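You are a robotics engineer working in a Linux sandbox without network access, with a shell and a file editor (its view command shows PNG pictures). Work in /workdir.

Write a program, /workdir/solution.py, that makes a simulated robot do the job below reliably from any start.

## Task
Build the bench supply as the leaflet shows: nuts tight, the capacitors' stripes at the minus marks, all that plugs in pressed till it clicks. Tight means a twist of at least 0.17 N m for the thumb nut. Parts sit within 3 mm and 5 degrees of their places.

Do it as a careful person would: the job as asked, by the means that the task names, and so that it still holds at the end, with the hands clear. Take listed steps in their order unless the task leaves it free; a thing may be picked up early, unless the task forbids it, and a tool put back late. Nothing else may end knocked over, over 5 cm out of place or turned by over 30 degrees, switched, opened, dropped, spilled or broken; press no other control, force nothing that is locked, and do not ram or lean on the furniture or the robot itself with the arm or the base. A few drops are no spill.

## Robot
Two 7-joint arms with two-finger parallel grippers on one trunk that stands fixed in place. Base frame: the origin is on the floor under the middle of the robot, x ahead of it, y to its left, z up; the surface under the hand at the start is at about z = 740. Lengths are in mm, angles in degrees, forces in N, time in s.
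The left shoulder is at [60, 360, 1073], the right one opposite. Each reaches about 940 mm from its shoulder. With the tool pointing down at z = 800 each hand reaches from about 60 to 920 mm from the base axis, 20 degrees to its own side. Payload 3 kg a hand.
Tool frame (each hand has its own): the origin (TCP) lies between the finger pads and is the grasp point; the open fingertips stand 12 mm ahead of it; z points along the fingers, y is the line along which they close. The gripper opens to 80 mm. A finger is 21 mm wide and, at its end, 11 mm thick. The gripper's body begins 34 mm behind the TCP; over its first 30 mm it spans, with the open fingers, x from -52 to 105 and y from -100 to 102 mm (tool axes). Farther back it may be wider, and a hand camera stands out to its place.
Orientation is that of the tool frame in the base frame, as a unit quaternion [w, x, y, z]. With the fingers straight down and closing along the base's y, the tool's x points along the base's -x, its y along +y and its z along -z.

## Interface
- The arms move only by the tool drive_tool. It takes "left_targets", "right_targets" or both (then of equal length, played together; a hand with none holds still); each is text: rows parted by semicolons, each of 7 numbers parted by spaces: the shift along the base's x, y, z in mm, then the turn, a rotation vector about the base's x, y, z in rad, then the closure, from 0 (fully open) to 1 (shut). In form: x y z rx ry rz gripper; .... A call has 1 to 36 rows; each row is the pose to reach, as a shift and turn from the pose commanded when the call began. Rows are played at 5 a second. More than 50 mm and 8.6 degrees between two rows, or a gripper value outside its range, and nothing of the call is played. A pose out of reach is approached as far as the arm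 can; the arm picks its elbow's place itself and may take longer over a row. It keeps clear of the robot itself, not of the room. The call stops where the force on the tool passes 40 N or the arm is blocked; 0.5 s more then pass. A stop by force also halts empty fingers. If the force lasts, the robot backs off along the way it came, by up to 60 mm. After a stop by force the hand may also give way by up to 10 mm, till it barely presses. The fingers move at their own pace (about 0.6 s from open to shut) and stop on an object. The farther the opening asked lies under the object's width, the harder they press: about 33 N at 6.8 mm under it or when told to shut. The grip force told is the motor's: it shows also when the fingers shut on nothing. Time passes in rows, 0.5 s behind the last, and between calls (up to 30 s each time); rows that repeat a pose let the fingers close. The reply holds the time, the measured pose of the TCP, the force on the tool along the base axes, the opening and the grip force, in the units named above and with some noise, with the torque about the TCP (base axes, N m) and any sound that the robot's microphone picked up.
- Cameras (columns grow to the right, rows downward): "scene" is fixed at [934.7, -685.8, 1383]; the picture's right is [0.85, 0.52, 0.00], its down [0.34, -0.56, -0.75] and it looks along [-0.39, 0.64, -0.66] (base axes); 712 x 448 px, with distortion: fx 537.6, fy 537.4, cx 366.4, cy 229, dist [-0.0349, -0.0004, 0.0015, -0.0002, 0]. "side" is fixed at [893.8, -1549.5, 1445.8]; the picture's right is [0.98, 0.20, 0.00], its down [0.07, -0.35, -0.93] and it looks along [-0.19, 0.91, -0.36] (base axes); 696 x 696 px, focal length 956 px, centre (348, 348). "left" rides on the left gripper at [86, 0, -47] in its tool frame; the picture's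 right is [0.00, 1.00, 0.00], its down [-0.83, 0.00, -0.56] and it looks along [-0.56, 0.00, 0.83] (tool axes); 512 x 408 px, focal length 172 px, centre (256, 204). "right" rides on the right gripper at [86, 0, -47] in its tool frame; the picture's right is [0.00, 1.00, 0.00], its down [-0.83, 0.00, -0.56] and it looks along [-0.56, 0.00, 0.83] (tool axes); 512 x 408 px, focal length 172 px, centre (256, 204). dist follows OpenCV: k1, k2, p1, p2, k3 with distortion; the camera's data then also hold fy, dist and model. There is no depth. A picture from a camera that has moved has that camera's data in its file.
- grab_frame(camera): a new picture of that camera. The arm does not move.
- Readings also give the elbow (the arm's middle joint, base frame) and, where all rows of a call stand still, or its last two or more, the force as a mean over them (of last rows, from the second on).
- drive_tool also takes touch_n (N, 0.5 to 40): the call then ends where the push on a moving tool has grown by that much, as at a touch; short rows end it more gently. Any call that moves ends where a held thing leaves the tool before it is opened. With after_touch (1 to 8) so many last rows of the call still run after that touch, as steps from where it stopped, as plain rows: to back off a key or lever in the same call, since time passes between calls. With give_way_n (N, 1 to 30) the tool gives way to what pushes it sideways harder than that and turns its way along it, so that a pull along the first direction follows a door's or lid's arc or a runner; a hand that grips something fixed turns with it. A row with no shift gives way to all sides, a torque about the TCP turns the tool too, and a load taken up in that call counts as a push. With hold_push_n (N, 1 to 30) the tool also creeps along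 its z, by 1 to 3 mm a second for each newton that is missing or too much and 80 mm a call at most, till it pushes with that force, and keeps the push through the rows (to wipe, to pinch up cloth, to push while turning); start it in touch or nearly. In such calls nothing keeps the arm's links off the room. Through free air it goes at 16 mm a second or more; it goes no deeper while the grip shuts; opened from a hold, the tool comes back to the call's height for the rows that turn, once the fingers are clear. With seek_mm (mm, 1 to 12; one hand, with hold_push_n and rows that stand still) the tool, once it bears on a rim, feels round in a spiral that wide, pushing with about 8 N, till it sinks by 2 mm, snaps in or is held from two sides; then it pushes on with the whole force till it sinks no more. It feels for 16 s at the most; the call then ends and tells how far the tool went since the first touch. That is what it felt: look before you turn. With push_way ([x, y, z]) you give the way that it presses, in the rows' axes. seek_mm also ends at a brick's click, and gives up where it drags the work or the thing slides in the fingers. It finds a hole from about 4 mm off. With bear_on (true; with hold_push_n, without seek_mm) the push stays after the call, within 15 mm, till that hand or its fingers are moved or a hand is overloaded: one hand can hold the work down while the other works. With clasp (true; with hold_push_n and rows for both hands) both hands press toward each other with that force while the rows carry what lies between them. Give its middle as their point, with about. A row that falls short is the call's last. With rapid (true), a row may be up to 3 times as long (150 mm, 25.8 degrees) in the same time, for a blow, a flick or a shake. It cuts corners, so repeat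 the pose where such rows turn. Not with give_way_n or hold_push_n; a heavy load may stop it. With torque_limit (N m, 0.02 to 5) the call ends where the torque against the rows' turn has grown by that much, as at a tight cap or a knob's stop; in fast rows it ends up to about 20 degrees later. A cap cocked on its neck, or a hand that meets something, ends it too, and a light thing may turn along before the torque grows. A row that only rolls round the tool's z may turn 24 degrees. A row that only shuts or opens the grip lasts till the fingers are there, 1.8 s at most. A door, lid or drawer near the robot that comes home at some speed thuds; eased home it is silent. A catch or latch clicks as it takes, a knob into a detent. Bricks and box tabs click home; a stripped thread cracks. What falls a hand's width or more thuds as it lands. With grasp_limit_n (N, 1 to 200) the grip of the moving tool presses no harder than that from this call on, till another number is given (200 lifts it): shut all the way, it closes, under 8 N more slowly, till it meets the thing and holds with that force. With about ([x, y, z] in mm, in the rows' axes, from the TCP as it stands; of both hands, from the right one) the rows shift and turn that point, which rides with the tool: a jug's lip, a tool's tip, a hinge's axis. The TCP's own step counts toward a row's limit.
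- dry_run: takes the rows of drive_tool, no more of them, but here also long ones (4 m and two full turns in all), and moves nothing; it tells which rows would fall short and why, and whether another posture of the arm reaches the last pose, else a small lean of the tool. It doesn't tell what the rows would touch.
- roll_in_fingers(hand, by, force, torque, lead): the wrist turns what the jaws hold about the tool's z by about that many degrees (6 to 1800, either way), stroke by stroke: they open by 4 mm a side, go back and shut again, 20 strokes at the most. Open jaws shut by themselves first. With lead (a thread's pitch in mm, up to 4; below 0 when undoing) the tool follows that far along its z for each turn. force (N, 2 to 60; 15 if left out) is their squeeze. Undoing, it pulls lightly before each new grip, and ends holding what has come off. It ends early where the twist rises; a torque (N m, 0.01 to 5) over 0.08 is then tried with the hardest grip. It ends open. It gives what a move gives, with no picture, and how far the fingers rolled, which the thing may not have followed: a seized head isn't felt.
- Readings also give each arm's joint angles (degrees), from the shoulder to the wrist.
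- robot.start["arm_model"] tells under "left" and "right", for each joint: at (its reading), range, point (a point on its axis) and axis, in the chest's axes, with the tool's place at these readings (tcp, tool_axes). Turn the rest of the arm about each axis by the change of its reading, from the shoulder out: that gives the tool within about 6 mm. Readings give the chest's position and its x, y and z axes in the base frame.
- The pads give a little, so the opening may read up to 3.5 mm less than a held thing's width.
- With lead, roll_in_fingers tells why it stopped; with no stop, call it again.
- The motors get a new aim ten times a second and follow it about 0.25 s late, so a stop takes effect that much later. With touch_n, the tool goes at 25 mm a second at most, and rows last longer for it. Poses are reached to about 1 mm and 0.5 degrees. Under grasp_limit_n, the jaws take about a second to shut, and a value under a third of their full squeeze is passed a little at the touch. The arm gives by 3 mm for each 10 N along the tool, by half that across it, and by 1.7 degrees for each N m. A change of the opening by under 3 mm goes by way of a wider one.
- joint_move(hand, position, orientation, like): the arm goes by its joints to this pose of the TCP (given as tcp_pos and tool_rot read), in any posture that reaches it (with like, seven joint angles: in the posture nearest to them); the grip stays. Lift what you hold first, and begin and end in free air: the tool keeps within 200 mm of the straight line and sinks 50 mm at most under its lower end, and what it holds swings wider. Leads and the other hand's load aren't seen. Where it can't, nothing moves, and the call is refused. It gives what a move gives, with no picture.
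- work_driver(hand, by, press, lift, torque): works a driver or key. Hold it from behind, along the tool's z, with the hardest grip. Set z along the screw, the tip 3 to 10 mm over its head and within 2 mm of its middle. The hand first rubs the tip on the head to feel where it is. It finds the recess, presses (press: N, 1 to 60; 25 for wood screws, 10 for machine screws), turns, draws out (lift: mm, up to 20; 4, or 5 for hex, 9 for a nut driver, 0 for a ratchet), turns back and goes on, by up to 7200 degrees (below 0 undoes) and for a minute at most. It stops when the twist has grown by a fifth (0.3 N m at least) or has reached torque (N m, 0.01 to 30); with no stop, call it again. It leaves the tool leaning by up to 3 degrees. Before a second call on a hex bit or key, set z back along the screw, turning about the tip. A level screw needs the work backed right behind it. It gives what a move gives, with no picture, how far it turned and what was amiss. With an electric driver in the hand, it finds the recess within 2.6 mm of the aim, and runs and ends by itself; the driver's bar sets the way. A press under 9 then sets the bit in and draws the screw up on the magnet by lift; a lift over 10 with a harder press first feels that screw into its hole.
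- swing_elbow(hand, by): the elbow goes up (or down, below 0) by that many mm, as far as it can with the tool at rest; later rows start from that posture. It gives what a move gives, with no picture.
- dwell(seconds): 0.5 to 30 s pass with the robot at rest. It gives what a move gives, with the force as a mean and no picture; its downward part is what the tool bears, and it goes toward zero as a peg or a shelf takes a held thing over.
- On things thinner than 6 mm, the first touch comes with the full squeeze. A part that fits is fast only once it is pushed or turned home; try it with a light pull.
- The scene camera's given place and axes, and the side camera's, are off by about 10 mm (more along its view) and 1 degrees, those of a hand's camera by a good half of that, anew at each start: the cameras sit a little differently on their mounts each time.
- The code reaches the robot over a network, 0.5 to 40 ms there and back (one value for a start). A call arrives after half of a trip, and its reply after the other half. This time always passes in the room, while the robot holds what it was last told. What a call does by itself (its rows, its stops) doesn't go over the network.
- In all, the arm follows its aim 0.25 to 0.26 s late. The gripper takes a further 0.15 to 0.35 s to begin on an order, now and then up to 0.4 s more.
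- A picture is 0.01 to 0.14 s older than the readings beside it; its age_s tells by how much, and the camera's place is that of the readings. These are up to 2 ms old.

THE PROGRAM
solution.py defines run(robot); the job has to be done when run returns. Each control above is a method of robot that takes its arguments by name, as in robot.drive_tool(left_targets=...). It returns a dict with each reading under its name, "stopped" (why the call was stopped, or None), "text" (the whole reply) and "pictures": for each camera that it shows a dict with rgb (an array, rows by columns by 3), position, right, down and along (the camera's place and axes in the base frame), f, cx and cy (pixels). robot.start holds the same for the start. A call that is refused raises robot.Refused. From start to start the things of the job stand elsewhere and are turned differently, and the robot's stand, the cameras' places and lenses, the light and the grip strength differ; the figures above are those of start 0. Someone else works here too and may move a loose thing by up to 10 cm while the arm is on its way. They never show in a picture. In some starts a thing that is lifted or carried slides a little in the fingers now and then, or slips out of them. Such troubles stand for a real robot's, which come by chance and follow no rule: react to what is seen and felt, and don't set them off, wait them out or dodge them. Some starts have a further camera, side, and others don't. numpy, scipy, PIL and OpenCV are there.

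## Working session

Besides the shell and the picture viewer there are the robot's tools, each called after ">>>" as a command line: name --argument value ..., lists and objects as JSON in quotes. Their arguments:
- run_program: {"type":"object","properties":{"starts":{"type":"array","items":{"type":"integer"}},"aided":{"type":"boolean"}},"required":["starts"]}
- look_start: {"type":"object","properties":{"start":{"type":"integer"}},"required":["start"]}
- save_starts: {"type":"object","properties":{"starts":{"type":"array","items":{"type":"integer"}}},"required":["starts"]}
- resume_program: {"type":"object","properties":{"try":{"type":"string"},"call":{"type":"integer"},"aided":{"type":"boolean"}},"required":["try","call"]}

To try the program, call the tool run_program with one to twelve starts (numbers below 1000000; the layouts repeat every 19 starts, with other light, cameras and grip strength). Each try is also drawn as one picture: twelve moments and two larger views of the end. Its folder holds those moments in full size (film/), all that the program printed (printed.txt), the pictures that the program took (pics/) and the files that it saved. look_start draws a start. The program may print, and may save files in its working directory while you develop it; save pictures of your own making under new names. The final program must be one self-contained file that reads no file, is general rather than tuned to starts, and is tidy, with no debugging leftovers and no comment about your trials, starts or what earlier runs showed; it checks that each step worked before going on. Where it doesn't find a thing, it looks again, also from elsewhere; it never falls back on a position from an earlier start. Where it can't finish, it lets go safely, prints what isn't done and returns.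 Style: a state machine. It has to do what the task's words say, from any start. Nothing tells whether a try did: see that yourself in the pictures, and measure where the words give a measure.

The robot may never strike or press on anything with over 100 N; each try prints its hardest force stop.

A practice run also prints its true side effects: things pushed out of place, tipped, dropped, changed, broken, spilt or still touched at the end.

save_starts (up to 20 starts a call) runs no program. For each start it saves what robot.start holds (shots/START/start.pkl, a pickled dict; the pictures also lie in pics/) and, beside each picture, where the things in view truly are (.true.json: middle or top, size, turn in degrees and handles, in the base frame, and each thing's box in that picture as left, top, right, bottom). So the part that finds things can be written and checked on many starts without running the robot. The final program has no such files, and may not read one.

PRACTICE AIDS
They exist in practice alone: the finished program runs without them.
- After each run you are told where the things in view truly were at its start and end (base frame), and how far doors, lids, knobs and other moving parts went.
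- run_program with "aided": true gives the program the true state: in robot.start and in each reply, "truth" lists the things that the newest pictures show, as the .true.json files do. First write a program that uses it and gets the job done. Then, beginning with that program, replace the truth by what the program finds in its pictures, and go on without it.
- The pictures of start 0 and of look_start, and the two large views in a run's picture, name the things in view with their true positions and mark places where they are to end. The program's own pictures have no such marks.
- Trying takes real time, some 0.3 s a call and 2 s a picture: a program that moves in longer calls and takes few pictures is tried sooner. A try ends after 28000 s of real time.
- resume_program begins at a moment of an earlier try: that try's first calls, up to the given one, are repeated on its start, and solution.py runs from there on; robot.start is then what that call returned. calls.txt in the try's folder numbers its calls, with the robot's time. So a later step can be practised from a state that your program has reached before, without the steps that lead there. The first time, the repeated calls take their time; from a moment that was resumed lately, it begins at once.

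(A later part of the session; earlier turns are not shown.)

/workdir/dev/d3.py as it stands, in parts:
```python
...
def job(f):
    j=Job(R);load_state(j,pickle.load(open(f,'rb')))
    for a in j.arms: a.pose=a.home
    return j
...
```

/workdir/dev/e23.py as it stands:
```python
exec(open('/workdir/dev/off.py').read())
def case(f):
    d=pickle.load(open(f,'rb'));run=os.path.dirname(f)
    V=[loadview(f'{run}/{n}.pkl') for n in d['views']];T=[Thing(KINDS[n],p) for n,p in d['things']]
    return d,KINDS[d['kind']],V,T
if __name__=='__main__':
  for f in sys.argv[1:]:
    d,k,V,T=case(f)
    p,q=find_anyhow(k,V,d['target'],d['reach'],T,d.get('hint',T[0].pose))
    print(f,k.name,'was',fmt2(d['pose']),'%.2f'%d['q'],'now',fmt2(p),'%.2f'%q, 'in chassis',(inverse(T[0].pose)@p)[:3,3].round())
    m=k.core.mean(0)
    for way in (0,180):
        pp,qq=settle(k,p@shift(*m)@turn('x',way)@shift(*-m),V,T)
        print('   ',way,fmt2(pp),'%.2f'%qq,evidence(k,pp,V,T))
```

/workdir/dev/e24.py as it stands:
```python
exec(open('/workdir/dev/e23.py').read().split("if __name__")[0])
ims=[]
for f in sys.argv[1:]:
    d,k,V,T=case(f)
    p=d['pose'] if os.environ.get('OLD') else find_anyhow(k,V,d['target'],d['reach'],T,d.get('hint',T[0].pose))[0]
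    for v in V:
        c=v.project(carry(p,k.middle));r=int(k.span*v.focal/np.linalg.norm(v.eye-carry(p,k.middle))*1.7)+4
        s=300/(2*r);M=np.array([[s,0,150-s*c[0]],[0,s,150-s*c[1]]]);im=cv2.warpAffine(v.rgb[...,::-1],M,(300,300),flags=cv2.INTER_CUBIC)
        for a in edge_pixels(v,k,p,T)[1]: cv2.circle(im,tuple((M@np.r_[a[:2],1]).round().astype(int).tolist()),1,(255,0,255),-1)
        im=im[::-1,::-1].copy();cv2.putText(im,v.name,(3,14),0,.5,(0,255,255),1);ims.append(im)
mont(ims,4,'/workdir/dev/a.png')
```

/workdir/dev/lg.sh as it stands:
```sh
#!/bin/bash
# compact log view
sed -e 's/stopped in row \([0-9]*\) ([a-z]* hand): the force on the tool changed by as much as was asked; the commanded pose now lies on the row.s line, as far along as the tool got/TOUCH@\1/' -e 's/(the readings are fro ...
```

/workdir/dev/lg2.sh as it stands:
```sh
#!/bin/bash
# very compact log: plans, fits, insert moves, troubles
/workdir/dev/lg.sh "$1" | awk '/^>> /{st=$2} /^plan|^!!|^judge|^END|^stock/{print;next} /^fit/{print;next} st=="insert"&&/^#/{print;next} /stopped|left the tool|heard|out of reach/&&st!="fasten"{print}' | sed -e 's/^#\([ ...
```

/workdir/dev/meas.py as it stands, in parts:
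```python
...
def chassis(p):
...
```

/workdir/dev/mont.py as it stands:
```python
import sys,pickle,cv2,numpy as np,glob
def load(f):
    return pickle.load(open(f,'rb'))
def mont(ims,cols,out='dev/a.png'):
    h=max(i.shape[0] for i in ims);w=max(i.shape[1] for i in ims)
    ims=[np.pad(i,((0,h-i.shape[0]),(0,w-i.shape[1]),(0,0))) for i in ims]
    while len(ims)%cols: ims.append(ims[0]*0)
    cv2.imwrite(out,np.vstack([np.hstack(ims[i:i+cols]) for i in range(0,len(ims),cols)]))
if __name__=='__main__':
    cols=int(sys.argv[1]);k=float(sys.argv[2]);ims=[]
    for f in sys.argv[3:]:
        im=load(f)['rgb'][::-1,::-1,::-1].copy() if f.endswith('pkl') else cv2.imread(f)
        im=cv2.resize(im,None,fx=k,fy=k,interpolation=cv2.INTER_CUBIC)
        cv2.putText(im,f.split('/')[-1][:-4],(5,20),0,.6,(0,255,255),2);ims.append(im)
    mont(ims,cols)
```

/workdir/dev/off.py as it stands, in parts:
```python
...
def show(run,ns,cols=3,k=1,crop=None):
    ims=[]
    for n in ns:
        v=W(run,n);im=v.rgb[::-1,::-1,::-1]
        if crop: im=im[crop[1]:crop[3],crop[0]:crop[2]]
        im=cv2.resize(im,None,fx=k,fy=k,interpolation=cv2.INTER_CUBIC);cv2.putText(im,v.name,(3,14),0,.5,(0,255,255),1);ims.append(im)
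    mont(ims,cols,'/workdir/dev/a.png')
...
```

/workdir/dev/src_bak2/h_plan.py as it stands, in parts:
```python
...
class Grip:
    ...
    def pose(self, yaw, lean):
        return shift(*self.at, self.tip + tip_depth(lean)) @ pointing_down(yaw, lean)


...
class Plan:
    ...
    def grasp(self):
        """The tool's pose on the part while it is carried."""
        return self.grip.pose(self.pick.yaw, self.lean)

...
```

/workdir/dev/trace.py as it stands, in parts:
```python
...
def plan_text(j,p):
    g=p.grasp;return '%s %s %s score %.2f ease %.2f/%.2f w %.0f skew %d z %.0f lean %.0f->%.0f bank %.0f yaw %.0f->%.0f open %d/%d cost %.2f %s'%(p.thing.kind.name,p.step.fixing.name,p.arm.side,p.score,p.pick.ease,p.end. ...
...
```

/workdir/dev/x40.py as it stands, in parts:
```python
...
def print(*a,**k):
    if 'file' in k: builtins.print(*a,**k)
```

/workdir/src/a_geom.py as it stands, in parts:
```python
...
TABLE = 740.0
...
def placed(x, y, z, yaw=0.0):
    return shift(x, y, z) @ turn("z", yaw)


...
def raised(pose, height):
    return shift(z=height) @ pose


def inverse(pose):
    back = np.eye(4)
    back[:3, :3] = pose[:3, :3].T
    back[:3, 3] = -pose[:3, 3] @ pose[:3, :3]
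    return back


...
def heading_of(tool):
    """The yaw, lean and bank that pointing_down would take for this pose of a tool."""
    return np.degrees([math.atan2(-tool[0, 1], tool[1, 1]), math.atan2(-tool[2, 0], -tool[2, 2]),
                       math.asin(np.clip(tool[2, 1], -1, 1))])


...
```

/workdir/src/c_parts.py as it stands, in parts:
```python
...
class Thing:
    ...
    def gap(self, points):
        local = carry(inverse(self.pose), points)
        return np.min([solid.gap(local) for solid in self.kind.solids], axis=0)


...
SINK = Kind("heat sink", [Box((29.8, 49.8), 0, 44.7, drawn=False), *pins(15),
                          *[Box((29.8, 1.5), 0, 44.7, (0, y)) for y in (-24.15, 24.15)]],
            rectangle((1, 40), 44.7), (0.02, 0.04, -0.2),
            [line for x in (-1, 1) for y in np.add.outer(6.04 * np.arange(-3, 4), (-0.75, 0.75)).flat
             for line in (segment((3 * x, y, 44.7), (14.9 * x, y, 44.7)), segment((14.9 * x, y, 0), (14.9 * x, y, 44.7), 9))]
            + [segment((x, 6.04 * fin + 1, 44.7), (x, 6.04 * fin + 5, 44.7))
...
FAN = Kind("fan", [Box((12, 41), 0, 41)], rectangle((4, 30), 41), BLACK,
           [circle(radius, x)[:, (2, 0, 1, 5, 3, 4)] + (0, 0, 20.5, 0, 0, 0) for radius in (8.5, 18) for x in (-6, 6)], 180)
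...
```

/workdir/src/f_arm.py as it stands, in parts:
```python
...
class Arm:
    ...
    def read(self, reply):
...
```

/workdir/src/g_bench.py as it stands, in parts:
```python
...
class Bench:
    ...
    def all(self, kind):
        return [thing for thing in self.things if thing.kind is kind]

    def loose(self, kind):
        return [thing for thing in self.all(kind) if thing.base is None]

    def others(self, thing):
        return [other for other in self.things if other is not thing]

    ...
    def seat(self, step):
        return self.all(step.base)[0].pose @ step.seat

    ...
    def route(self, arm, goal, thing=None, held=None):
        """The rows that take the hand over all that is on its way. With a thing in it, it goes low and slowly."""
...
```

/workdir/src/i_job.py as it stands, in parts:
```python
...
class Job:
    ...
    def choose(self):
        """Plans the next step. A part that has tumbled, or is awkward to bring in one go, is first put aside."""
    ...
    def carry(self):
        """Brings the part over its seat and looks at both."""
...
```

```bash
cd /workdir; dev/lg.sh /tmp/l.txt | cut -c1-200 | sed -n 111,160p; grep -A3 -E '#(418|436|444|445) ' runs/034_start202/log.txt | grep look; python3 - <<'E'
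exec(open('/workdir/dev/off.py').read())
show('034_start202',[57,58,59,60,61,62],3)
E
```

```text
#443 t=892 r n=5 [-0.0, -0.0, 10.0] -> 659.8 -54.8 63.7 F[0.3, 0.0, 0.7] op 52.7 g 0 
#444 t=894 r n=3 [-0.1, -0.1, 30.0] -> 660.1 -54.9 93.9 F[-0.1, 0.0, -0.5] op 52.7 g 0 
>> press fan
#445 t=895 r n=5 [-30.1, 34.5, -0.2] -> 630.3 -20.4 93.9 F[0.6, 0.4, -0.3] op 0.0 g 33 
#446 t=896 r n=5 [-0.3, 0.0, -14.2] {touch_n: 4} -> 629.8 -20.3 79.7 F[-0.2, 0.4, 0.0] op 0.0 g 33 
#447 t=899 r n=9 [0.0, 0.0, -10.0] {touch_n: 4} -> 630.3 -20.1 69.8 F[0.4, -0.1, 0.2] op 0.0 g 32 
#448 t=900 r n=3 [0.0, 0.0, -2.6] {touch_n: 9} -> 630.1 -20.0 67.3 F[-0.5, 0.6, 0.8] op 0.0 g 33 
#449 t=902 r n=5 [0.0, 0.0, -3.1] {touch_n: 15} -> 629.9 -20.5 64.1 F[-0.8, 1.0, 0.4] op 0.0 g 33 
#450 t=903 r n=6 [0.0, 0.0, 30.0] -> 629.2 -20.2 93.5 F[-0.5, -0.1, 0.3] op 0.0 g 33 
#451 t=905 r n=5 [-25.0, 29.0, -5.7] -> 604.7 8.5 87.8 F[-0.8, 0.2, 0.5] op 0.0 g 33 
#452 t=906 r n=5 [-0.5, 0.3, -14.0] {touch_n: 4} -> 604.1 8.6 74.3 F[0.3, 0.4, 0.1] op 0.0 g 33 
#453 t=908 r n=9 [0.0, 0.0, -10.5] {touch_n: 4} -> 604.0 8.4 68.0 F[-0.4, 1.8, 1.8] op 0.0 g 32 TOUCH@8
#454 t=910 r n=7 [0.0, 0.0, -6.7] {touch_n: 9} -> 604.0 8.5 68.0 F[-0.4, 1.0, -0.9] op 0.0 g 33 TOUCH@6
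#455 t=912 r n=9 [0.0, 0.0, -9.7] {touch_n: 15} -> 604.2 8.7 68.0 F[-0.7, -0.3, 1.0] op 0.0 g 33 TOUCH@7
#456 t=914 r n=6 [0.0, 0.0, 30.0] -> 603.8 9.1 97.7 F[0.2, -0.6, -0.4] op 0.0 g 33 
#457 t=916 r n=8 [-91.7, -28.6, -19.0] -> 512.3 -20.6 78.1 F[-0.1, -0.1, -0.4] op 0.0 g 33 
#458 t=918 r n=5 [-0.2, 1.1, -13.4] {touch_n: 4} -> 512.3 -19.1 65.4 F[-0.8, -0.4, -0.3] op 0.0 g 33 
#459 t=920 r n=10 [0.0, 0.0, -10.7] {touch_n: 4} -> 512.3 -19.5 59.0 F[0.6, -0.5, 0.0] op 0.0 g 33 TOUCH@8
#460 t=921 r n=7 [0.0, 0.0, -6.8] {touch_n: 9} -> 512.3 -19.4 59.0 F[-0.2, -0.1, -0.5] op 0.0 g 33 TOUCH@5
#461 t=923 r n=9 [0.0, 0.0, -9.8] {touch_n: 15} -> 512.2 -19.4 59.1 F[0.6, 0.3, 0.3] op 0.0 g 33 TOUCH@6
#462 t=925 r n=6 [0.0, 0.0, 30.0] -> 511.8 -18.9 88.7 F[0.2, 0.7, -0.4] op 0.0 g 33 
#463 t=927 r n=8 [58.7, -67.8, -2.0] -> 570.4 -86.7 86.8 F[0.2, -0.6, -0.8] op 0.0 g 33 
#464 t=928 r n=5 [0.1, 0.0, -14.1] {touch_n: 4} -> 571.0 -86.3 72.9 F[0.6, 0.5, 0.7] op 0.0 g 33 
#465 t=930 r n=9 [0.0, 0.0, -10.2] {touch_n: 4} -> 570.9 -86.0 67.1 F[0.3, 0.7, -0.1] op 0.0 g 32 TOUCH@7
#466 t=932 r n=7 [0.0, 0.0, -6.9] {touch_n: 9} -> 570.9 -86.1 67.1 F[-0.5, 0.3, 0.3] op 0.0 g 33 TOUCH@6
#467 t=934 r n=9 [0.0, 0.0, -9.9] {touch_n: 15} -> 570.9 -86.0 67.0 F[-0.1, -0.8, 0.2] op 0.0 g 33 TOUCH@6
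#468 t=935 r n=6 [0.0, 0.0, 30.0] -> 571.2 -86.5 96.8 F[0.5, -0.2, 0.1] op 0.0 g 33 
#469 t=937 r n=5 [-20.4, 22.5, 2.7] -> 551.1 -63.9 99.4 F[-0.3, -0.5, -0.2] op 0.0 g 32 
#470 t=938 r n=5 [-0.3, -0.1, -13.9] {touch_n: 4} -> 550.4 -64.3 85.1 F[-0.4, -0.1, -0.2] op 0.0 g 33 
#471 t=940 r n=9 [0.0, 0.0, -9.6] {touch_n: 4} -> 550.3 -64.0 79.8 F[-0.5, 0.2, -0.4] op 0.0 g 33 TOUCH@7
#472 t=942 r n=7 [0.0, 0.0, -6.8] {touch_n: 9} -> 550.3 -64.0 79.8 F[-0.4, 0.1, 0.1] op 0.0 g 33 TOUCH@6
#473 t=944 r n=9 [0.0, 0.0, -9.8] {touch_n: 15} -> 550.4 -63.8 79.7 F[0.6, 0.0, -0.1] op 0.0 g 33 TOUCH@7
#474 t=946 r n=6 [0.0, 0.0, 30.0] -> 551.0 -63.7 109.9 F[0.2, 0.2, -0.2] op 0.0 g 33 
#475 t=947 r n=5 [-19.2, 21.6, -10.4] -> 531.1 -42.6 99.4 F[-0.7, 0.2, 0.4] op 0.0 g 33 
#476 t=949 r n=5 [0.7, 0.5, -13.9] {touch_n: 4} -> 532.4 -42.1 85.6 F[0.3, -0.5, 0.2] op 0.0 g 33 
#477 t=951 r n=9 [0.0, 0.0, -10.1] {touch_n: 4} -> 532.5 -42.0 80.0 F[-0.4, -1.0, -0.2] op 0.0 g 33 TOUCH@7
#478 t=952 r n=7 [0.0, 0.0, -7.0] {touch_n: 9} -> 532.4 -42.0 80.0 F[-0.2, -0.3, 1.3] op 0.0 g 33 TOUCH@5
#479 t=954 r n=9 [0.0, 0.0, -10.0] {touch_n: 15} -> 532.5 -41.9 80.0 F[0.3, -0.1, -0.1] op 0.0 g 33 TOUCH@7
#480 t=956 r n=6 [0.0, 0.0, 30.0] -> 531.5 -42.1 110.1 F[0.4, 0.2, 0.5] op 0.0 g 32 
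>> check fan
judge check fan [-1.7 -1.3 0. ] 0.2 0.43
>> choose panel
#481 dry_run {} every row is in reach
#481 dry_run {} every row is in reach
plan panel PLUG right score 0.90 ease 1.00/1.00 w 44 skew 0 z 58 lean 0->0 bank 0 yaw 52->-48 open 56/56 cost 0.05 [708.5 39.9 0.0 | yaw 52.2 tilt 0.0] cpu 0
>> pick panel
#482 t=961 r n=18 [199.3, 64.7, -6.6] -> 730.9 22.9 103.9 F[-0.3, -0.2, -0.2] op 55.6 g 0 
judge pick panel [ 0.5 -0.7 0. ] 0.1 0.72
#484 t=963 r n=8 [0.8, -0.3, -41.4] {touch_n: 5} -> 732.0 22.2 61.7 F[-0.4, 0.3, 0.1] op 55.6 g 0 
#485 t=964 r n=2 [-0.3, 0.4, -3.2] {touch_n: 5} -> 731.8 22.7 58.4 F[-0.2, 0.1, 0.0] op 55.6 g 0 
   look w058_right
   look w059_right
```

View /workdir/dev/a.png

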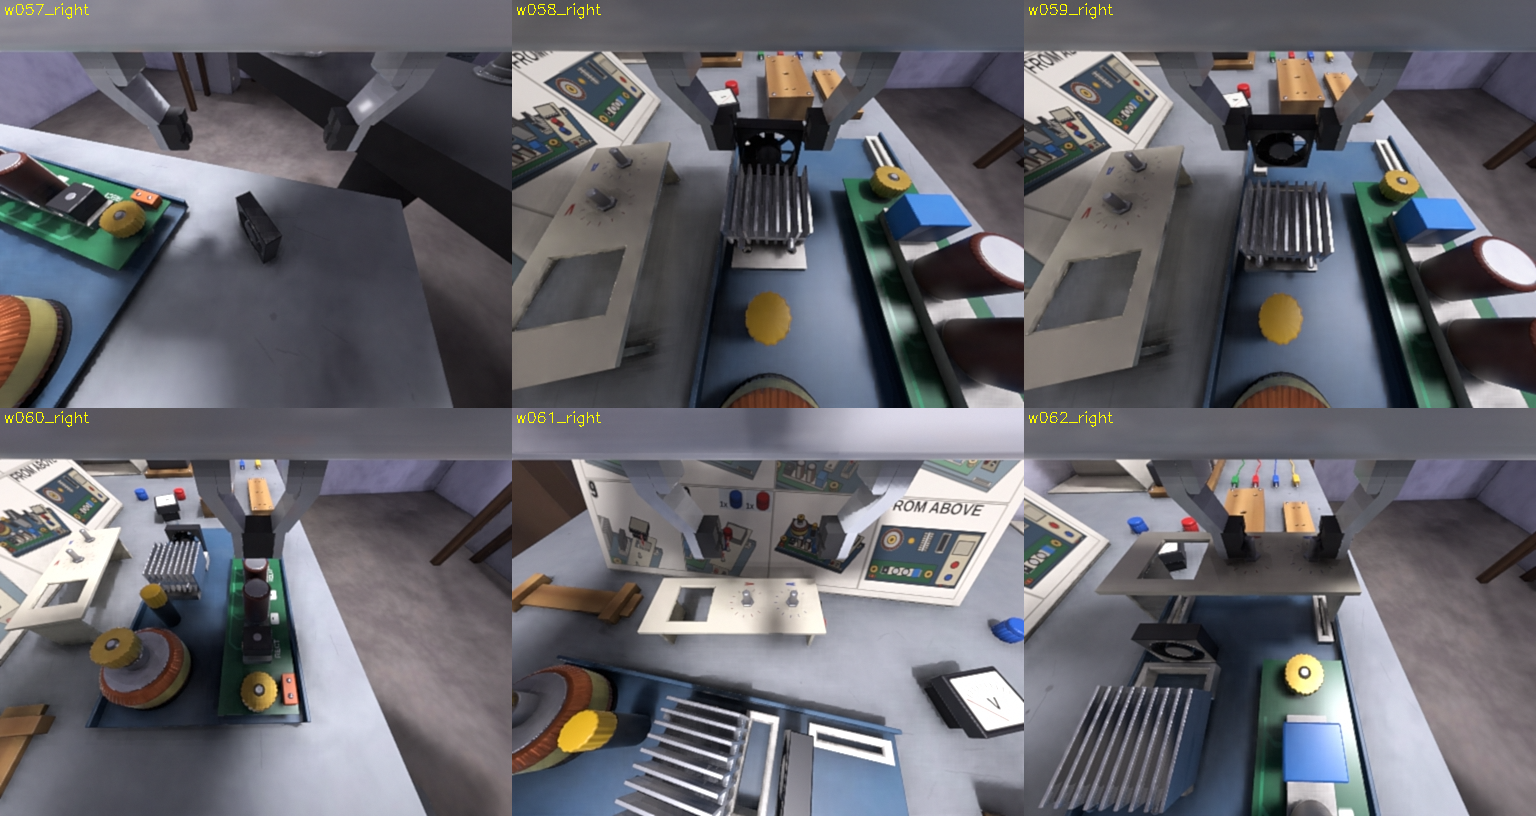

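```bash
cd /workdir; cat dev/e26.py; cat dev/d3.py; ls runs/034_start202/st_*; python3 dev/e26.py 034
```

```text
import re,glob,sys,numpy as np,collections
ev=collections.defaultdict(list);N=collections.Counter()
for r in sorted(sum([glob.glob(f'runs/{a}_start*') for a in sys.argv[1:]],[])):
    L=open(r+'/log.txt').read().split('\n');plan=None;out=[]
    for i,l in enumerate(L):
        if l.startswith('plan'): plan=l
        if l.startswith('>> carry'):
            kind=l[9:];blk=[]
            for m in L[i+1:]:
                if m.startswith('>> '): break
                blk.append(m)
            if any('DROP' in m for m in blk): continue
            N[kind]+=1;z=re.search(r'w \d+ skew \S+ z \S+ lean \S+',plan)[0]
            if any('Slip' in m for m in blk):
                row=[re.search(r'n=(\d+).*stopped in row (\d+)',m) for m in blk if 'left the tool' in m]
                out.append(f'DROP {kind} {z} {[x.groups() for x in row if x]}');ev[kind].append('D');continue
            f=[(np.array(re.search(r'\[([^]]*)\]',m)[1].split(),float),float(m.split()[-1])) for m in blk if 'check_slid' in m]
            if len(f)==3:
                k=int(np.argmax([q for _,q in f]));s=3*k-f[k][0][2]
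                if abs(s)>2.2: out.append(f'slide {s:.1f} {kind} {z} q {[q for _,q in f]}');ev[kind].append(round(s,1))
    if out: print(r);[print('    ',o) for o in out]
for k in N: print(k,N[k],[str(e) for e in ev[k]])
# offline planner over all steps
exec(open('/workdir/dev/off.py').read())
log=lambda *a:None
exec(open('/workdir/dev/trace.py').read())
class R:
    start=pickle.load(open('shots/1/start.pkl','rb'));Refused=KeyError;t=0
    def dry_run(**k): return dict(text='')
def _use(s,a):
    if a is not s.arm: s.arm.pose=s.arm.home;s.arms=s.arms[::-1];a.pose=a.ready
Job.use=_use;Job.unwind=lambda s:None
def job(f):
    j=Job(R);load_state(j,pickle.load(open(f,'rb')))
    for a in j.arms: a.pose=a.home
    return j
def short(p): return '%s%s %s%.2f%s%s%s'%(p.step.fixing.name+'-' if p.step.detour else '',p.thing.kind.name[:4],p.arm.side[0],p.score,'/%.0f'%p.pick.stance[4] if abs(p.pick.stance[4])>.1 else '','>%.0f'%p.end.stance[4] if abs(p.end.stance[4]-p.pick.stance[4])>1 else '','w%d'%p.grasp.width if p.thing.kind in(FAN,PANEL) else '')
def do(j,check=False):
    p=j.plan;t=p.thing;b=j.bench;a=p.arm;o=''
    if check:
        a.opening=p.pick.opening;rows=b.route(a,drawn_back(p.approach,45));a.pose=raised(t.pose@p.grasp.pose,8+t.kind.pins);a.opening=p.grasp.width
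        rows2=b.route(a,raised(b.seat(p.step)@p.grasp.pose,p.step.entry+20),t,inverse(p.grasp.pose))
        assert all(distance(x,y)<49 and angle(x,y)<8.6 for R_ in(rows,rows2) for x,y in zip(R_,R_[1:]))
        o='[%d %d: %s]'%(len(rows),len(rows2),' '.join('%d'%(carry(r@inverse(p.grasp.pose),t.kind.skin)[:,2].min()-TABLE) for r in rows2))
    t.pose=b.seat(p.step);a.pose=raised(t.pose@p.grasp.pose,40)
    if p.step.fixing is Fixing.REST: t.pose=tipped(t.kind,t.pose,a.pose[:3,1])
    if p.step.fixing is Fixing.RACK: t.pose[2,3]-=t.kind.pins-p.step.entry
    if not p.step.detour: j.tick_off(t)
    return o
if __name__=='__main__':
  for f in sys.argv[1:]:
    j=job(f);b=j.bench;o=[];t0=time.time()
    while j.todo and len(o)<30:
        st=j.todo[0];t1=time.time()
        try: j.choose()
        except Trouble: o.append('%s NONE'%st.kind.name[:4]);break
        o.append(short(j.plan)+('(%ds)'%(time.time()-t1) if time.time()-t1>8 else '')+do(j,os.environ.get('ROUTE')))
    print(f[7:-4],'%.0fs'%(time.time()-t0),('\n' if os.environ.get('ROUTE') else '; ').join(o),flush=True)
runs/034_start202/st_042.pkl
runs/034_start202/st_058.pkl
runs/034_start202/st_074.pkl
runs/034_start202/st_090.pkl
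runs/034_start202/st_107.pkl
runs/034_start202/st_123.pkl
runs/034_start202/st_174.pkl
runs/034_start202/st_226.pkl
runs/034_start202/st_277.pkl
runs/034_start202/st_298.pkl
runs/034_start202/st_317.pkl
runs/034_start202/st_341.pkl
runs/034_start202/st_357.pkl
runs/034_start202/st_374.pkl
runs/034_start202/st_389.pkl
runs/034_start202/st_481.pkl
runs/034_start202/st_497.pkl
runs/034_start202/st_519.pkl
runs/034_start202/st_538.pkl
runs/034_start202/st_557.pkl
runs/034_start201
     slide 6.4 spacer w 14 skew 0 z 15 lean 0->0 q [0.53, 0.24, 0.68]
runs/034_start202
     slide 4.6 fan w 41 skew 0 z 36 lean 0->0 q [0.19, 0.22, 0.25]
     slide 2.5 fan w 41 skew 0 z 36 lean 0->0 q [0.23, 0.25, 0.25]
runs/034_start203
     DROP spacer w 14 skew 0 z 15 lean 0->0 [('18', '13')]
     slide 6.0 capacitor w 22 skew 0 z 27 lean 0->0 q [0.28, 0.34, 0.46]
     slide 4.3 fan w 41 skew 0 z 36 lean 0->0 q [0.31, 0.7, 0.77]
runs/034_start205
     DROP heat sink w 50 skew 0 z 36 lean 0->0 [('17', '16')]
     slide 6.1 heat sink w 50 skew 0 z 36 lean -0->0 q [0.42, 0.46, 0.5]
     slide 5.6 heat sink w 50 skew 0 z 36 lean -0->0 q [0.5, 0.49, 0.58]
runs/034_start206
     slide 4.4 meter w 43 skew 0 z 32 lean 10->10 q [0.36, 0.53, 0.77]
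runs/034_start208
     slide 2.9 rectifier w 21 skew 0 z 15 lean 0->0 q [0.39, 0.7, 0.24]
runs/034_start209
     slide 2.9 spacer w 14 skew 0 z 15 lean 0->0 q [0.62, 0.65, 0.39]
runs/034_start210
     DROP fuse carrier w 16 skew 0 z 16 lean -10->-10 [('17', '17')]
     slide 4.8 panel w 44 skew 0 z 60 lean 10->10 q [0.2, 0.16, 0.3]
runs/034_start211
     slide 5.5 fuse carrier w 16 skew 0 z 16 lean -10->-10 q [0.46, 0.35, 0.55]
spacer 28 ['6.4', 'D', '2.9']
transformer 12 []
board 12 []
clamp disc 12 []
thumb nut 36 []
capacitor 24 ['6.0']
relay 12 []
rectifier 12 ['2.9']
fuse carrier 13 ['D', '5.5']
heat sink 19 ['D', '6.1', '5.6']
fan 20 ['4.6', '2.5', '4.3']
panel 14 ['4.8']
meter 11 ['4.4']
red knob 11 []
blue knob 11 []
```

```bash
cd /workdir; cat > dev/e38.py <<'E'
exec(open('/workdir/dev/d3.py').read().split("if __name__")[0])
j=job('runs/034_start202/st_389.pkl');b=j.bench;t=b.loose(FAN)[0];t.pose=placed(410.1,52.8,TABLE,-179.7);j.located=t
j.choose();p=j.plan;a=p.arm;print(plan_text(j,p))
a.pose=raised(t.pose@p.grasp.pose,8);a.opening=39.8;held=inverse(p.grasp.pose)
rows=b.route(a,raised(b.seat(p.step)@p.grasp.pose,33),t,held);C=inverse(b.chassis.pose);s=b.all(SINK)[0]
for r in rows:
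    P=carry(r@held,FAN.skin);print((C@r@held)[:3,3].round(),round(heading_of(C@r)[0]),'gap sink %.1f'%s.gap(P).min(),'all %.1f'%min(o.gap(P).min() for o in b.others(t)))
E
python3 dev/e38.py; grep -n 'stopped in row' runs/034_start2*/log.txt | grep 'left the tool' | cut -c1-260; sed -n 1,3p runs/034_start202/joints.txt; grep -n -B1 -A1 '661.2, -53.9' runs/034_start202/joints.txt
```

```text
fan STACK right score 0.94 ease 1.00/1.00 w 41 skew 0 z 36 lean 0->0 bank 0 yaw 0->132 open 53/53 cost 0.00 [410.1 52.8 0.0 | yaw -179.7 tilt 0.0]
[-203.  -72.   10.] 49 gap sink 194.1 all 48.7
[-198.  -70.   10.] 51 gap sink 188.0 all 43.4
[-189.  -65.   11.] 56 gap sink 175.9 all 33.2
[-181.  -62.   31.] 60 gap sink 166.9 all 30.5
[-174.  -58.   51.] 64 gap sink 157.9 all 30.3
[-160.  -51.   52.] 72 gap sink 140.2 all 15.9
[-145.  -44.   52.] 80 gap sink 122.9 all 10.9
[-131.  -37.   57.] 87 gap sink 105.9 all 14.7
[-116.  -31.   57.] 95 gap sink 89.4 all 10.7
[-102.  -24.   57.] 103 gap sink 73.2 all 10.9
[-87. -17.  57.] 110 gap sink 57.6 all 12.0
[-73. -10.  57.] 118 gap sink 42.1 all 12.2
[-58.  -3.  72.] 126 gap sink 27.7 all 19.7
[-44.   4.  72.] 134 gap sink 13.8 all 13.8
[-29.  11.  72.] 141 gap sink 10.0 all 10.0
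[-15.  18.  72.] 149 gap sink 10.0 all 10.0
[-0. 24. 72.] 157 gap sink 10.0 all 10.0
[14. 31. 72.] 165 gap sink 10.0 all 10.0
[29. 38. 72.] 172 gap sink 12.8 all 12.8
[38. 43. 72.] 177 gap sink 21.8 all 21.8
[41. 44. 57.] 179 gap sink 22.2 all 22.2
[43. 45. 42.] 180 gap sink 25.1 all 20.0
[43. 45. 42.] 180 gap sink 25.1 all 20.0
runs/034_start203/log.txt:113:   #77 t=168 drive r n=18 last=[84.0, -265.6, 53.9]  -> 569.8 -34.4 76.6 F[0.5, -2.7, -0.9] M[0.14, 0.06, 0.02] op 0.0 g 20 stopped in row 13 (right hand): the held thing left the tool; the commanded pose is now the measured one
runs/034_start205/log.txt:677:   #379 t=733 drive r n=17 last=[-184.4, 227.7, -2.6]  -> 644.4 -44.2 80.9 F[-0.6, 0.4, -0.7] M[-0.01, -0.06, -0.03] op 0.1 g 34 stopped in row 16 (right hand): the held thing left the tool; the commanded pose is now the measured 
runs/034_start210/log.txt:654:   #372 t=738 drive r n=17 last=[-188.9, 226.4, 22.2]  -> 598.2 -2.6 96.5 F[-0.2, 0.5, 0.6] M[0.02, -0.02, 0.02] op 0.1 g 34 stopped in row 17 (right hand): the held thing left the tool; the commanded pose is now the measured one
left [349.8, 399.8, 1050.0] [-0.001, 0.0, 1.0, -0.002] [-3.3, -47.6, -4.5, 162.8, -3.5, 64.8, -4.8] [-120.2, 353.9, 1348.1]
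right [599.4, -20.5, 994.8] [-0.002, -0.275, 0.961, 0.0] [18.4, 20.2, 15.3, 103.6, -6.2, 57.2, 4.2] [229.1, -278.9, 1343.3]
right [599.8, -19.4, 995.3] [-0.001, -0.275, 0.961, 0.001] [31.0, 19.7, 1.4, 103.4, -0.5, 57.1, 0.6] [214.2, -263.4, 1340.5]
360-right [410.2, 53.0, 784.0] [0.002, 1.0, 0.001, -0.001] [53.6, 28.9, -3.5, 127.5, 4.1, 23.9, -133.3] [195.9, -182.7, 1307.7]
361:right [661.2, -53.9, 818.5] [-0.001, 0.405, 0.914, 0.0] [63.4, 52.3, -43.3, 94.6, 44.0, 51.6, 50.2] [238.5, -131.8, 1218.4]
362-right [661.0, -54.9, 811.5] [-0.001, 0.409, 0.913, 0.0] [63.1, 52.9, -42.9, 94.6, 44.4, 51.0, 50.4] [240.7, -127.1, 1215.6]
```

```bash
cd /workdir; tail -n +670 runs/034_start205/log.txt > /tmp/l.txt; dev/lg2.sh /tmp/l.txt 150 | grep -v '^fit\|^follow\|^slid' | awk '!/^#/ || /heard|left the/' | head -70
```

```text
judge pick heat sink [0.5 -0.1 0. ] 0.8 0.77
#379 F[-0.6, 0.4, -0.7] op 0.1  the held thing left the tool
!! TROUBLE carry Slip(the part has slipped out of the fingers)
judge anyhow heat sink [w051, w052, w053, w054] [644. -44. 740.] 90 [704.6 -118.6 31.6 | yaw -155.7 tilt 90.0] [712. -136. 772.] 0.38 cpu 9
judge anyhow heat sink [w055, w056, w057, w058] [712. -136. 772.] 30 [703.9 -135.6 33.1 | yaw -155.5 tilt 72.2] [712. -152. 779.] 0.57 cpu 8
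judge located heat sink [703.9 -135.6 33.1 | yaw 24.5 tilt 72.2]
plan heat sink PLUG right score 0.47 ease 1.00/0.81 w 30 skew 0 z 38 lean -53->19 bank -2 yaw -64->219 open 42/35 cost 0.17 [703.9 -135.6 33.1 | yaw 2
!! TROUBLE pick Trouble(the fingers did not get the heat sink)
judge anyhow heat sink [w059, w060, w061, w062] [712. -152. 740.] 90 [718.2 -187.1 15.4 | yaw 134.3 tilt 72.3] [705. -175. 761.] 0.81 cpu 8
judge located heat sink [718.2 -187.1 15.4 | yaw -45.7 tilt 72.3]
plan heat sink PLUG right score 0.85 ease 1.00/1.00 w 50 skew 0 z 46 lean -30->42 bank -3 yaw 136->129 open 62/62 cost 0.11 [718.2 -187.1 15.4 | yaw -
hold heat sink [0.8 0.3 -0.7] [0. -0.7 0.9] 0.98
!! TROUBLE insert Trouble(the heat sink did not go in)
plan heat sink PLUG right score 0.85 ease 1.00/1.00 w 50 skew 0 z 46 lean -30->42 bank -3 yaw 136->129 open 62/62 cost 0.11 [640.2 -39.2 44.4 | yaw -5
hold heat sink [-0.3 0. 0.1] [0. -0.5 0.1] 0.99
!! TROUBLE insert Trouble(the heat sink did not go in)
plan heat sink RACK right score 0.83 ease 1.00/1.00 w 50 skew 0 z 46 lean 41->42 bank -1 yaw 129->-45 open 50/62 cost 0.11 [639.5 -39.5 44.1 | yaw -51
hold heat sink [0.4 0.2 0.8] [0. 0.1 0.3] 0.94
judge anyhow heat sink [w066, w067, w068, w069] [824. -265. 740.] 90 [825.4 -265.1 31.9 | yaw -44.3 tilt 0.0] [825. -265. 791.] 0.76 cpu 8
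judge located heat sink [825.4 -265.1 32.0 | yaw 135.0 tilt 0.0]
plan heat sink PLUG right score 0.94 ease 1.00/1.00 w 50 skew 0 z 36 lean 0->0 bank 0 yaw 135->-51 open 62/62 cost 0.00 [825.4 -265.1 32.0 | yaw 135.0
hold heat sink [0.3 0.3 -0.3] [0. -0.6 -0.7] 0.78
!! TROUBLE insert Trouble(the heat sink did not go in)
plan heat sink PLUG right score 0.94 ease 1.00/1.00 w 50 skew 0 z 36 lean 0->0 bank 0 yaw 135->-51 open 62/62 cost 0.00 [641.2 -38.3 42.9 | yaw -51.2 
hold heat sink [0.3 0.3 -0.5] [-0. -0.3 -0.8] 0.80
!! TROUBLE insert Trouble(the heat sink did not go in)
plan heat sink RACK right score 0.99 ease 1.00/1.00 w 50 skew 0 z 36 lean -0->0 bank 0 yaw -51->-45 open 49/62 cost 0.00 [640.0 -39.5 43.6 | yaw -50.6
hold heat sink [-0.8 0.2 -0.1] [0. 1.3 0.3] 0.54
!! TROUBLE insert Trouble(the heat sink did not go in)
plan heat sink RACK right score 0.99 ease 1.00/1.00 w 50 skew 0 z 36 lean -0->0 bank 0 yaw -51->-45 open 49/62 cost 0.00 [823.2 -265.4 45.3 | yaw -44.
hold heat sink [-0.8 -0. 0.4] [0. 0.3 0.2] 0.54
!! TROUBLE insert Trouble(the heat sink did not go in)
judge anyhow heat sink [w074, w075, w076, w077] [825. -263. 740.] 90 [834.5 -262.7 31.8 | yaw 153.9 tilt 0.0] [835. -263. 791.] 0.78 cpu 9
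judge located heat sink [834.5 -262.7 32.0 | yaw -45.0 tilt 0.0]
plan heat sink PLUG right score 0.93 ease 0.96/1.00 w 50 skew 0 z 36 lean 0->0 bank 0 yaw 135->129 open 62/62 cost 0.00 [834.5 -262.7 32.0 | yaw -45.0
!! TROUBLE pick Trouble(the fingers did not get the heat sink)
judge anyhow heat sink [w078, w079, w080, w081] [835. -263. 740.] 90 [834.9 -262.2 31.8 | yaw -26.9 tilt 0.0] [835. -262. 791.] 0.74 cpu 9
judge located heat sink [834.9 -262.2 32.0 | yaw -45.0 tilt 0.0]
plan heat sink PLUG right score 0.91 ease 1.00/1.00 w 50 skew 0 z 38 lean 10->10 bank 0 yaw -45->-51 open 62/62 cost 0.06 [834.9 -262.2 32.0 | yaw -45
!! TROUBLE pick Trouble(the fingers did not get the heat sink)
judge anyhow heat sink [w082, w083, w084, w085] [835. -262. 740.] 90 [834.3 -262.3 31.7 | yaw 153.4 tilt 0.0] [834. -262. 791.] 0.76 cpu 8
judge located heat sink [834.3 -262.3 32.0 | yaw -45.0 tilt 0.0]
plan heat sink PLUG right score 0.93 ease 0.96/1.00 w 50 skew 0 z 36 lean 0->0 bank 0 yaw 135->129 open 62/62 cost 0.00 [834.3 -262.3 32.0 | yaw -45.0
!! TROUBLE pick Trouble(the fingers did not get the heat sink)
judge anyhow heat sink [w086, w087, w088, w089] [834. -262. 740.] 90 [834.1 -262.4 31.7 | yaw -26.9 tilt 0.0] [834. -262. 791.] 0.75 cpu 8
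judge located heat sink [834.1 -262.4 32.0 | yaw -45.0 tilt 0.0]
plan heat sink PLUG right score 0.94 ease 0.97/1.00 w 50 skew 0 z 36 lean 0->0 bank 0 yaw -45->-51 open 62/62 cost 0.00 [834.1 -262.4 32.0 | yaw -45.0
!! TROUBLE pick Trouble(the fingers did not get the heat sink)
judge anyhow heat sink [w090, w091, w092, w093] [834. -262. 740.] 90 [835.0 -262.0 31.7 | yaw 152.8 tilt 0.0] [835. -262. 791.] 0.72 cpu 8
judge located heat sink [835.0 -262.0 32.0 | yaw -45.0 tilt 0.0]
plan heat sink PLUG right score 0.91 ease 1.00/1.00 w 50 skew 0 z 38 lean -10->-10 bank 0 yaw 135->129 open 62/62 cost 0.06 [835.0 -262.0 32.0 | yaw -
!! TROUBLE pick Trouble(the fingers did not get the heat sink)
judge anyhow heat sink [w094, w095, w096, w097] [835. -262. 740.] 90 [834.7 -261.9 31.8 | yaw 152.7 tilt 0.0] [835. -262. 791.] 0.76 cpu 8
judge located heat sink [834.7 -261.9 32.0 | yaw -45.0 tilt 0.0]
plan heat sink PLUG right score 0.91 ease 0.95/1.00 w 50 skew 0 z 36 lean 0->0 bank 0 yaw -45->-51 open 62/62 cost 0.00 [834.7 -261.9 32.0 | yaw -45.0
!! TROUBLE pick Trouble(the fingers did not get the heat sink)
judge anyhow heat sink [w098, w099, w100, w101] [835. -262. 740.] 90 [835.2 -261.6 31.9 | yaw -27.7 tilt 0.0] [835. -262. 791.] 0.74 cpu 8
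judge located heat sink [835.2 -261.6 32.0 | yaw -45.0 tilt 0.0]
plan heat sink PLUG right score 0.91 ease 1.00/1.00 w 50 skew 0 z 38 lean -10->-10 bank 0 yaw 135->129 open 62/62 cost 0.06 [835.2 -261.6 32.0 | yaw -
!! TROUBLE pick Trouble(the fingers did not get the heat sink)
judge anyhow heat sink [w102, w103, w104, w105] [835. -262. 740.] 90 [834.7 -262.3 31.8 | yaw -28.4 tilt 0.0] [835. -262. 791.] 0.72 cpu 9
judge located heat sink [834.7 -262.3 32.0 | yaw -45.0 tilt 0.0]
plan heat sink PLUG right score 0.92 ease 0.95/1.00 w 50 skew 0 z 36 lean 0->0 bank 0 yaw -45->-51 open 62/62 cost 0.00 [834.7 -262.3 32.0 | yaw -45.0
!! TROUBLE pick Trouble(the fingers did not get the heat sink)
judge anyhow heat sink [w106, w107, w108, w109] [835. -262. 740.] 90 [834.8 -262.2 31.8 | yaw -28.7 tilt 0.0] [835. -262. 791.] 0.77 cpu 8
judge located heat sink [834.8 -262.2 32.0 | yaw -45.0 tilt 0.0]
plan heat sink PLUG right score 0.92 ease 0.95/1.00 w 50 skew 0 z 36 lean 0->0 bank 0 yaw 135->129 open 62/62 cost 0.00 [834.8 -262.2 32.0 | yaw -45.0
!! TROUBLE pick Trouble(the fingers did not get the heat sink)
judge anyhow heat sink [w110, w111, w112, w113] [835. -262. 740.] 90 [835.3 -261.5 31.7 | yaw -29.0 tilt 0.0] [835. -262. 791.] 0.75 cpu 9
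judge located heat sink [835.3 -261.5 32.0 | yaw -45.0 tilt 0.0]
```

```bash
cd /workdir; OLD=1 python3 dev/e24.py runs/034_start205/any_w055.pkl runs/034_start205/any_w059.pkl runs/034_start205/any_w074.pkl
```

```text
(no output)
```

View /workdir/dev/a.png

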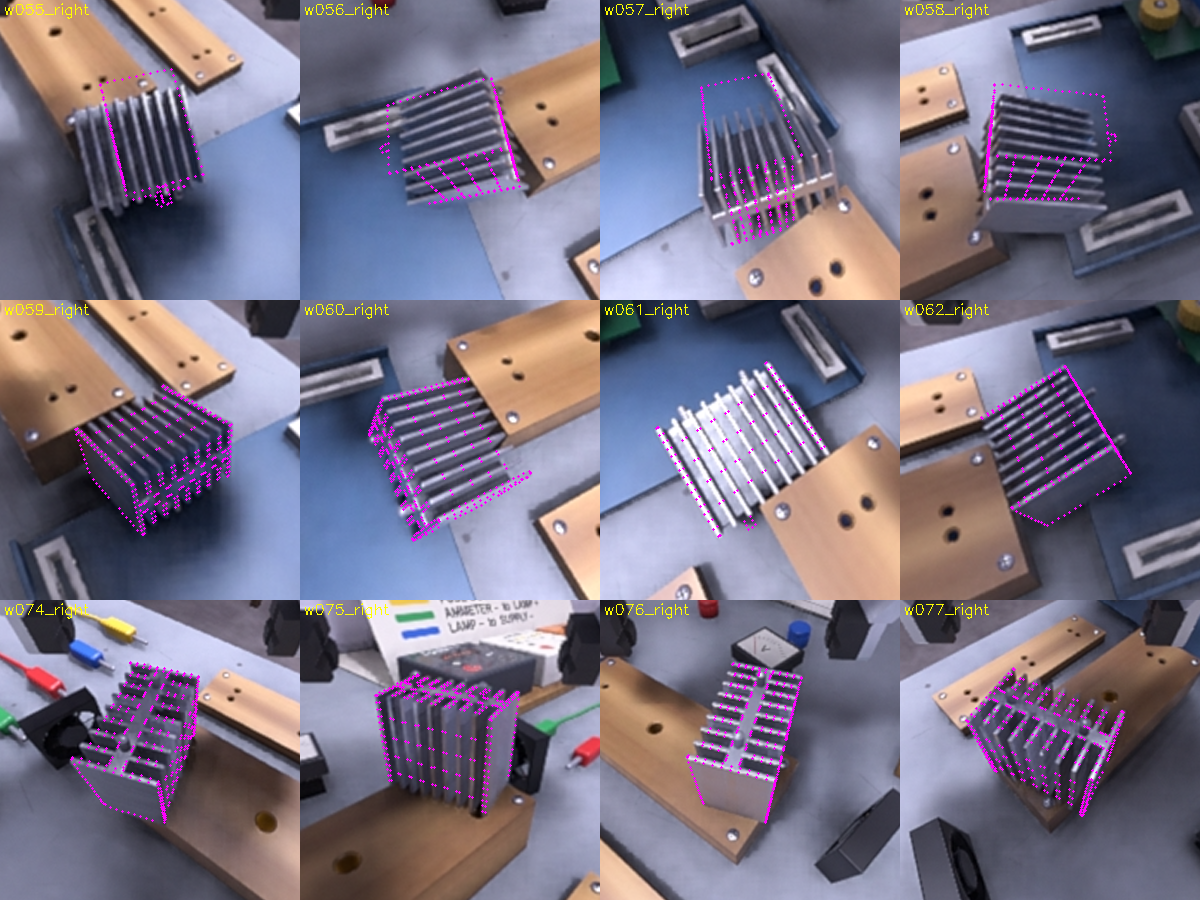

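```bash
cd /workdir; head -c 1500 dev/e27.py; echo ----; head -c 1200 dev/e28.py; echo ----; head -c 900 dev/e29.py; echo; ls runs | tr '\n' ' ' | tail -c 900; echo; for r in 026 028 031 032 033 034; do echo $r $(ls runs/${r}_*/any_*.pkl 2>/dev/null | wc -l); done; python3 - <<'E'
import pickle
d=pickle.load(open('/workdir/runs/033_start106/w165_right.pkl','rb'));print([t for t in d['truth'] if t['name']=='heat sink'])
E
```

```text
exec(open('/workdir/dev/inhand.py').read())
ims=[];seen=set()
for r in('031_start45','031_start56','026_start27'):
  for k,p,v,v0,p0,lean in inhand(r):
    key=(k,round(lean/30))
    if key in seen or k in(BOARD,PANEL): continue
    seen.add(key);ims.append(crop(v,k,p,300))
mont(ims,5,'/workdir/dev/a.png')
----
exec(open('/workdir/dev/inhand.py').read())
runs=[os.path.basename(r) for a in('028','031') for r in sorted(glob.glob(f'runs/{a}_*'))]
D=[e for r in runs for e in inhand(r)]
def ring(r,x,z):
    c=circle(r,x);return c[:,[2,0,1,5,3,4]]+(0,0,z,0,0,0)
def knob(x):
    R,lo,mid,r,hi=x;return Kind('k',[Cylinder(R,lo,mid),Cylinder(r,mid,hi)],circle(6,hi),RED_KNOB.colour,[circle(3.5,lo)])
def fan(x):
    a,b,h,R,r=x;return Kind('f',[Box((a,b),0,h)],FAN.face,BLACK,[ring(q,s*a/2,h/2) for q in(R,r) for s in(-1,1)],180)
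def trafo(x):
    R,lo,hi,r,z=x;return Kind('t',[Cylinder(R,lo,hi),Cylinder(24,0,30,drawn=False)],RING.face,RING.colour,[circle(r,z)])
mk,x,kinds={'knob':(knob,[10.1,.5,12.5,9.3,16.8],(RED_KNOB,BLUE_KNOB)),'fan':(fan,[12,41,41,18.5,7],(FAN,)),'ring':(trafo,[29.2,7,24,12,30],(RING,))}[sys.argv[1]]
C=[(p,v) for k,p,v,v0,p0,lean in D if k in kinds]+[(p0,v0) for k,p,v,v0,p0,lean in D if k in kinds];print(len(C))
def score(k): return np.mean([fit(k,p,[v],(),(1.5,1.5,.2,0,0,2 if k.period else 0),reaches=(2,1.5,1.5))[1] for p,v in C])
print('old',score(kinds[0]));x=np.array(x,float)
for it in range(2):
  for i in range(len(x)):
    res=[]
    for d in np.array((-1,-.6,-.3,0,.3,.6,1))----
exec(open('/workdir/dev/inhand.py').read())
D=[e for r in ('031_start53','031_start60','031_start50','031_start46') for e in inhand(r) if e[0] in (RED_KNOB,BLUE_KNOB)]
ims=[]
for k,p,v,v0,p0,lean in D:
  for pp,vv in((p0,v0),(p,v)):
    c=vv.project(carry(pp,k.middle));r=26
    s=260/(2*r);M=np.array([[s,0,130-s*c[0]],[0,s,130-s*c[1]]]);im=cv2.warpAffine(vv.rgb[...,::-1],M,(260,260),flags=cv2.INTER_CUBIC)
    for a in edge_pixels(vv,k,pp,[])[1]: cv2.circle(im,tuple((M@np.r_[a[:2],1]).round().astype(int).tolist()),1,(0,255,0),-1)
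    im=im[::-1,::-1].copy();cv2.putText(im,'%s %.0f'%(vv.name,lean),(3,14),0,.5,(0,255,255),1);ims.append(im)
mont(ims,4,'/workdir/dev/a.png')

019_start9 020_start11 020_start12 020_start14 020_start6 020_start9 021_start0 021_start1 022_start9 023_start0 023_start1 023_start6 023_start9 024_start0 024_start10 024_start2 024_start7 025_start0 025_start1 025_start12 025_start3 025_start5 025_start7 025_start8 025_start9 026_start20 026_start22 026_start23 026_start24 026_start25 026_start27 026_start28 026_start30 028_start19 028_start21 028_start26 028_start29 028_start31 028_start32 028_start33 028_start34 028_start35 028_start36 028_start37 028_start41 029_start32 030_start32 031_start39 031_start45 031_start46 031_start50 031_start53 031_start55 031_start56 031_start60 032_start100 032_start101 032_start102 032_start103 033_start104 033_start105 033_start106 033_start107 034_start200 034_start201 034_start202 034_start203 034_start204 034_start205 034_start206 034_start207 034_start208 034_start209 034_start210 034_start211 
026 7
028 44
031 15
032 67
033 196
034 36
[{'name': 'heat sink', 'centre': [703.0, -120.0, 770.0], 'size': [30.0, 50.0, 52.0], 'yaw': -147.0, 'tilt': 90, 'foot_top_z': [749.0, 791.0]}]
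```

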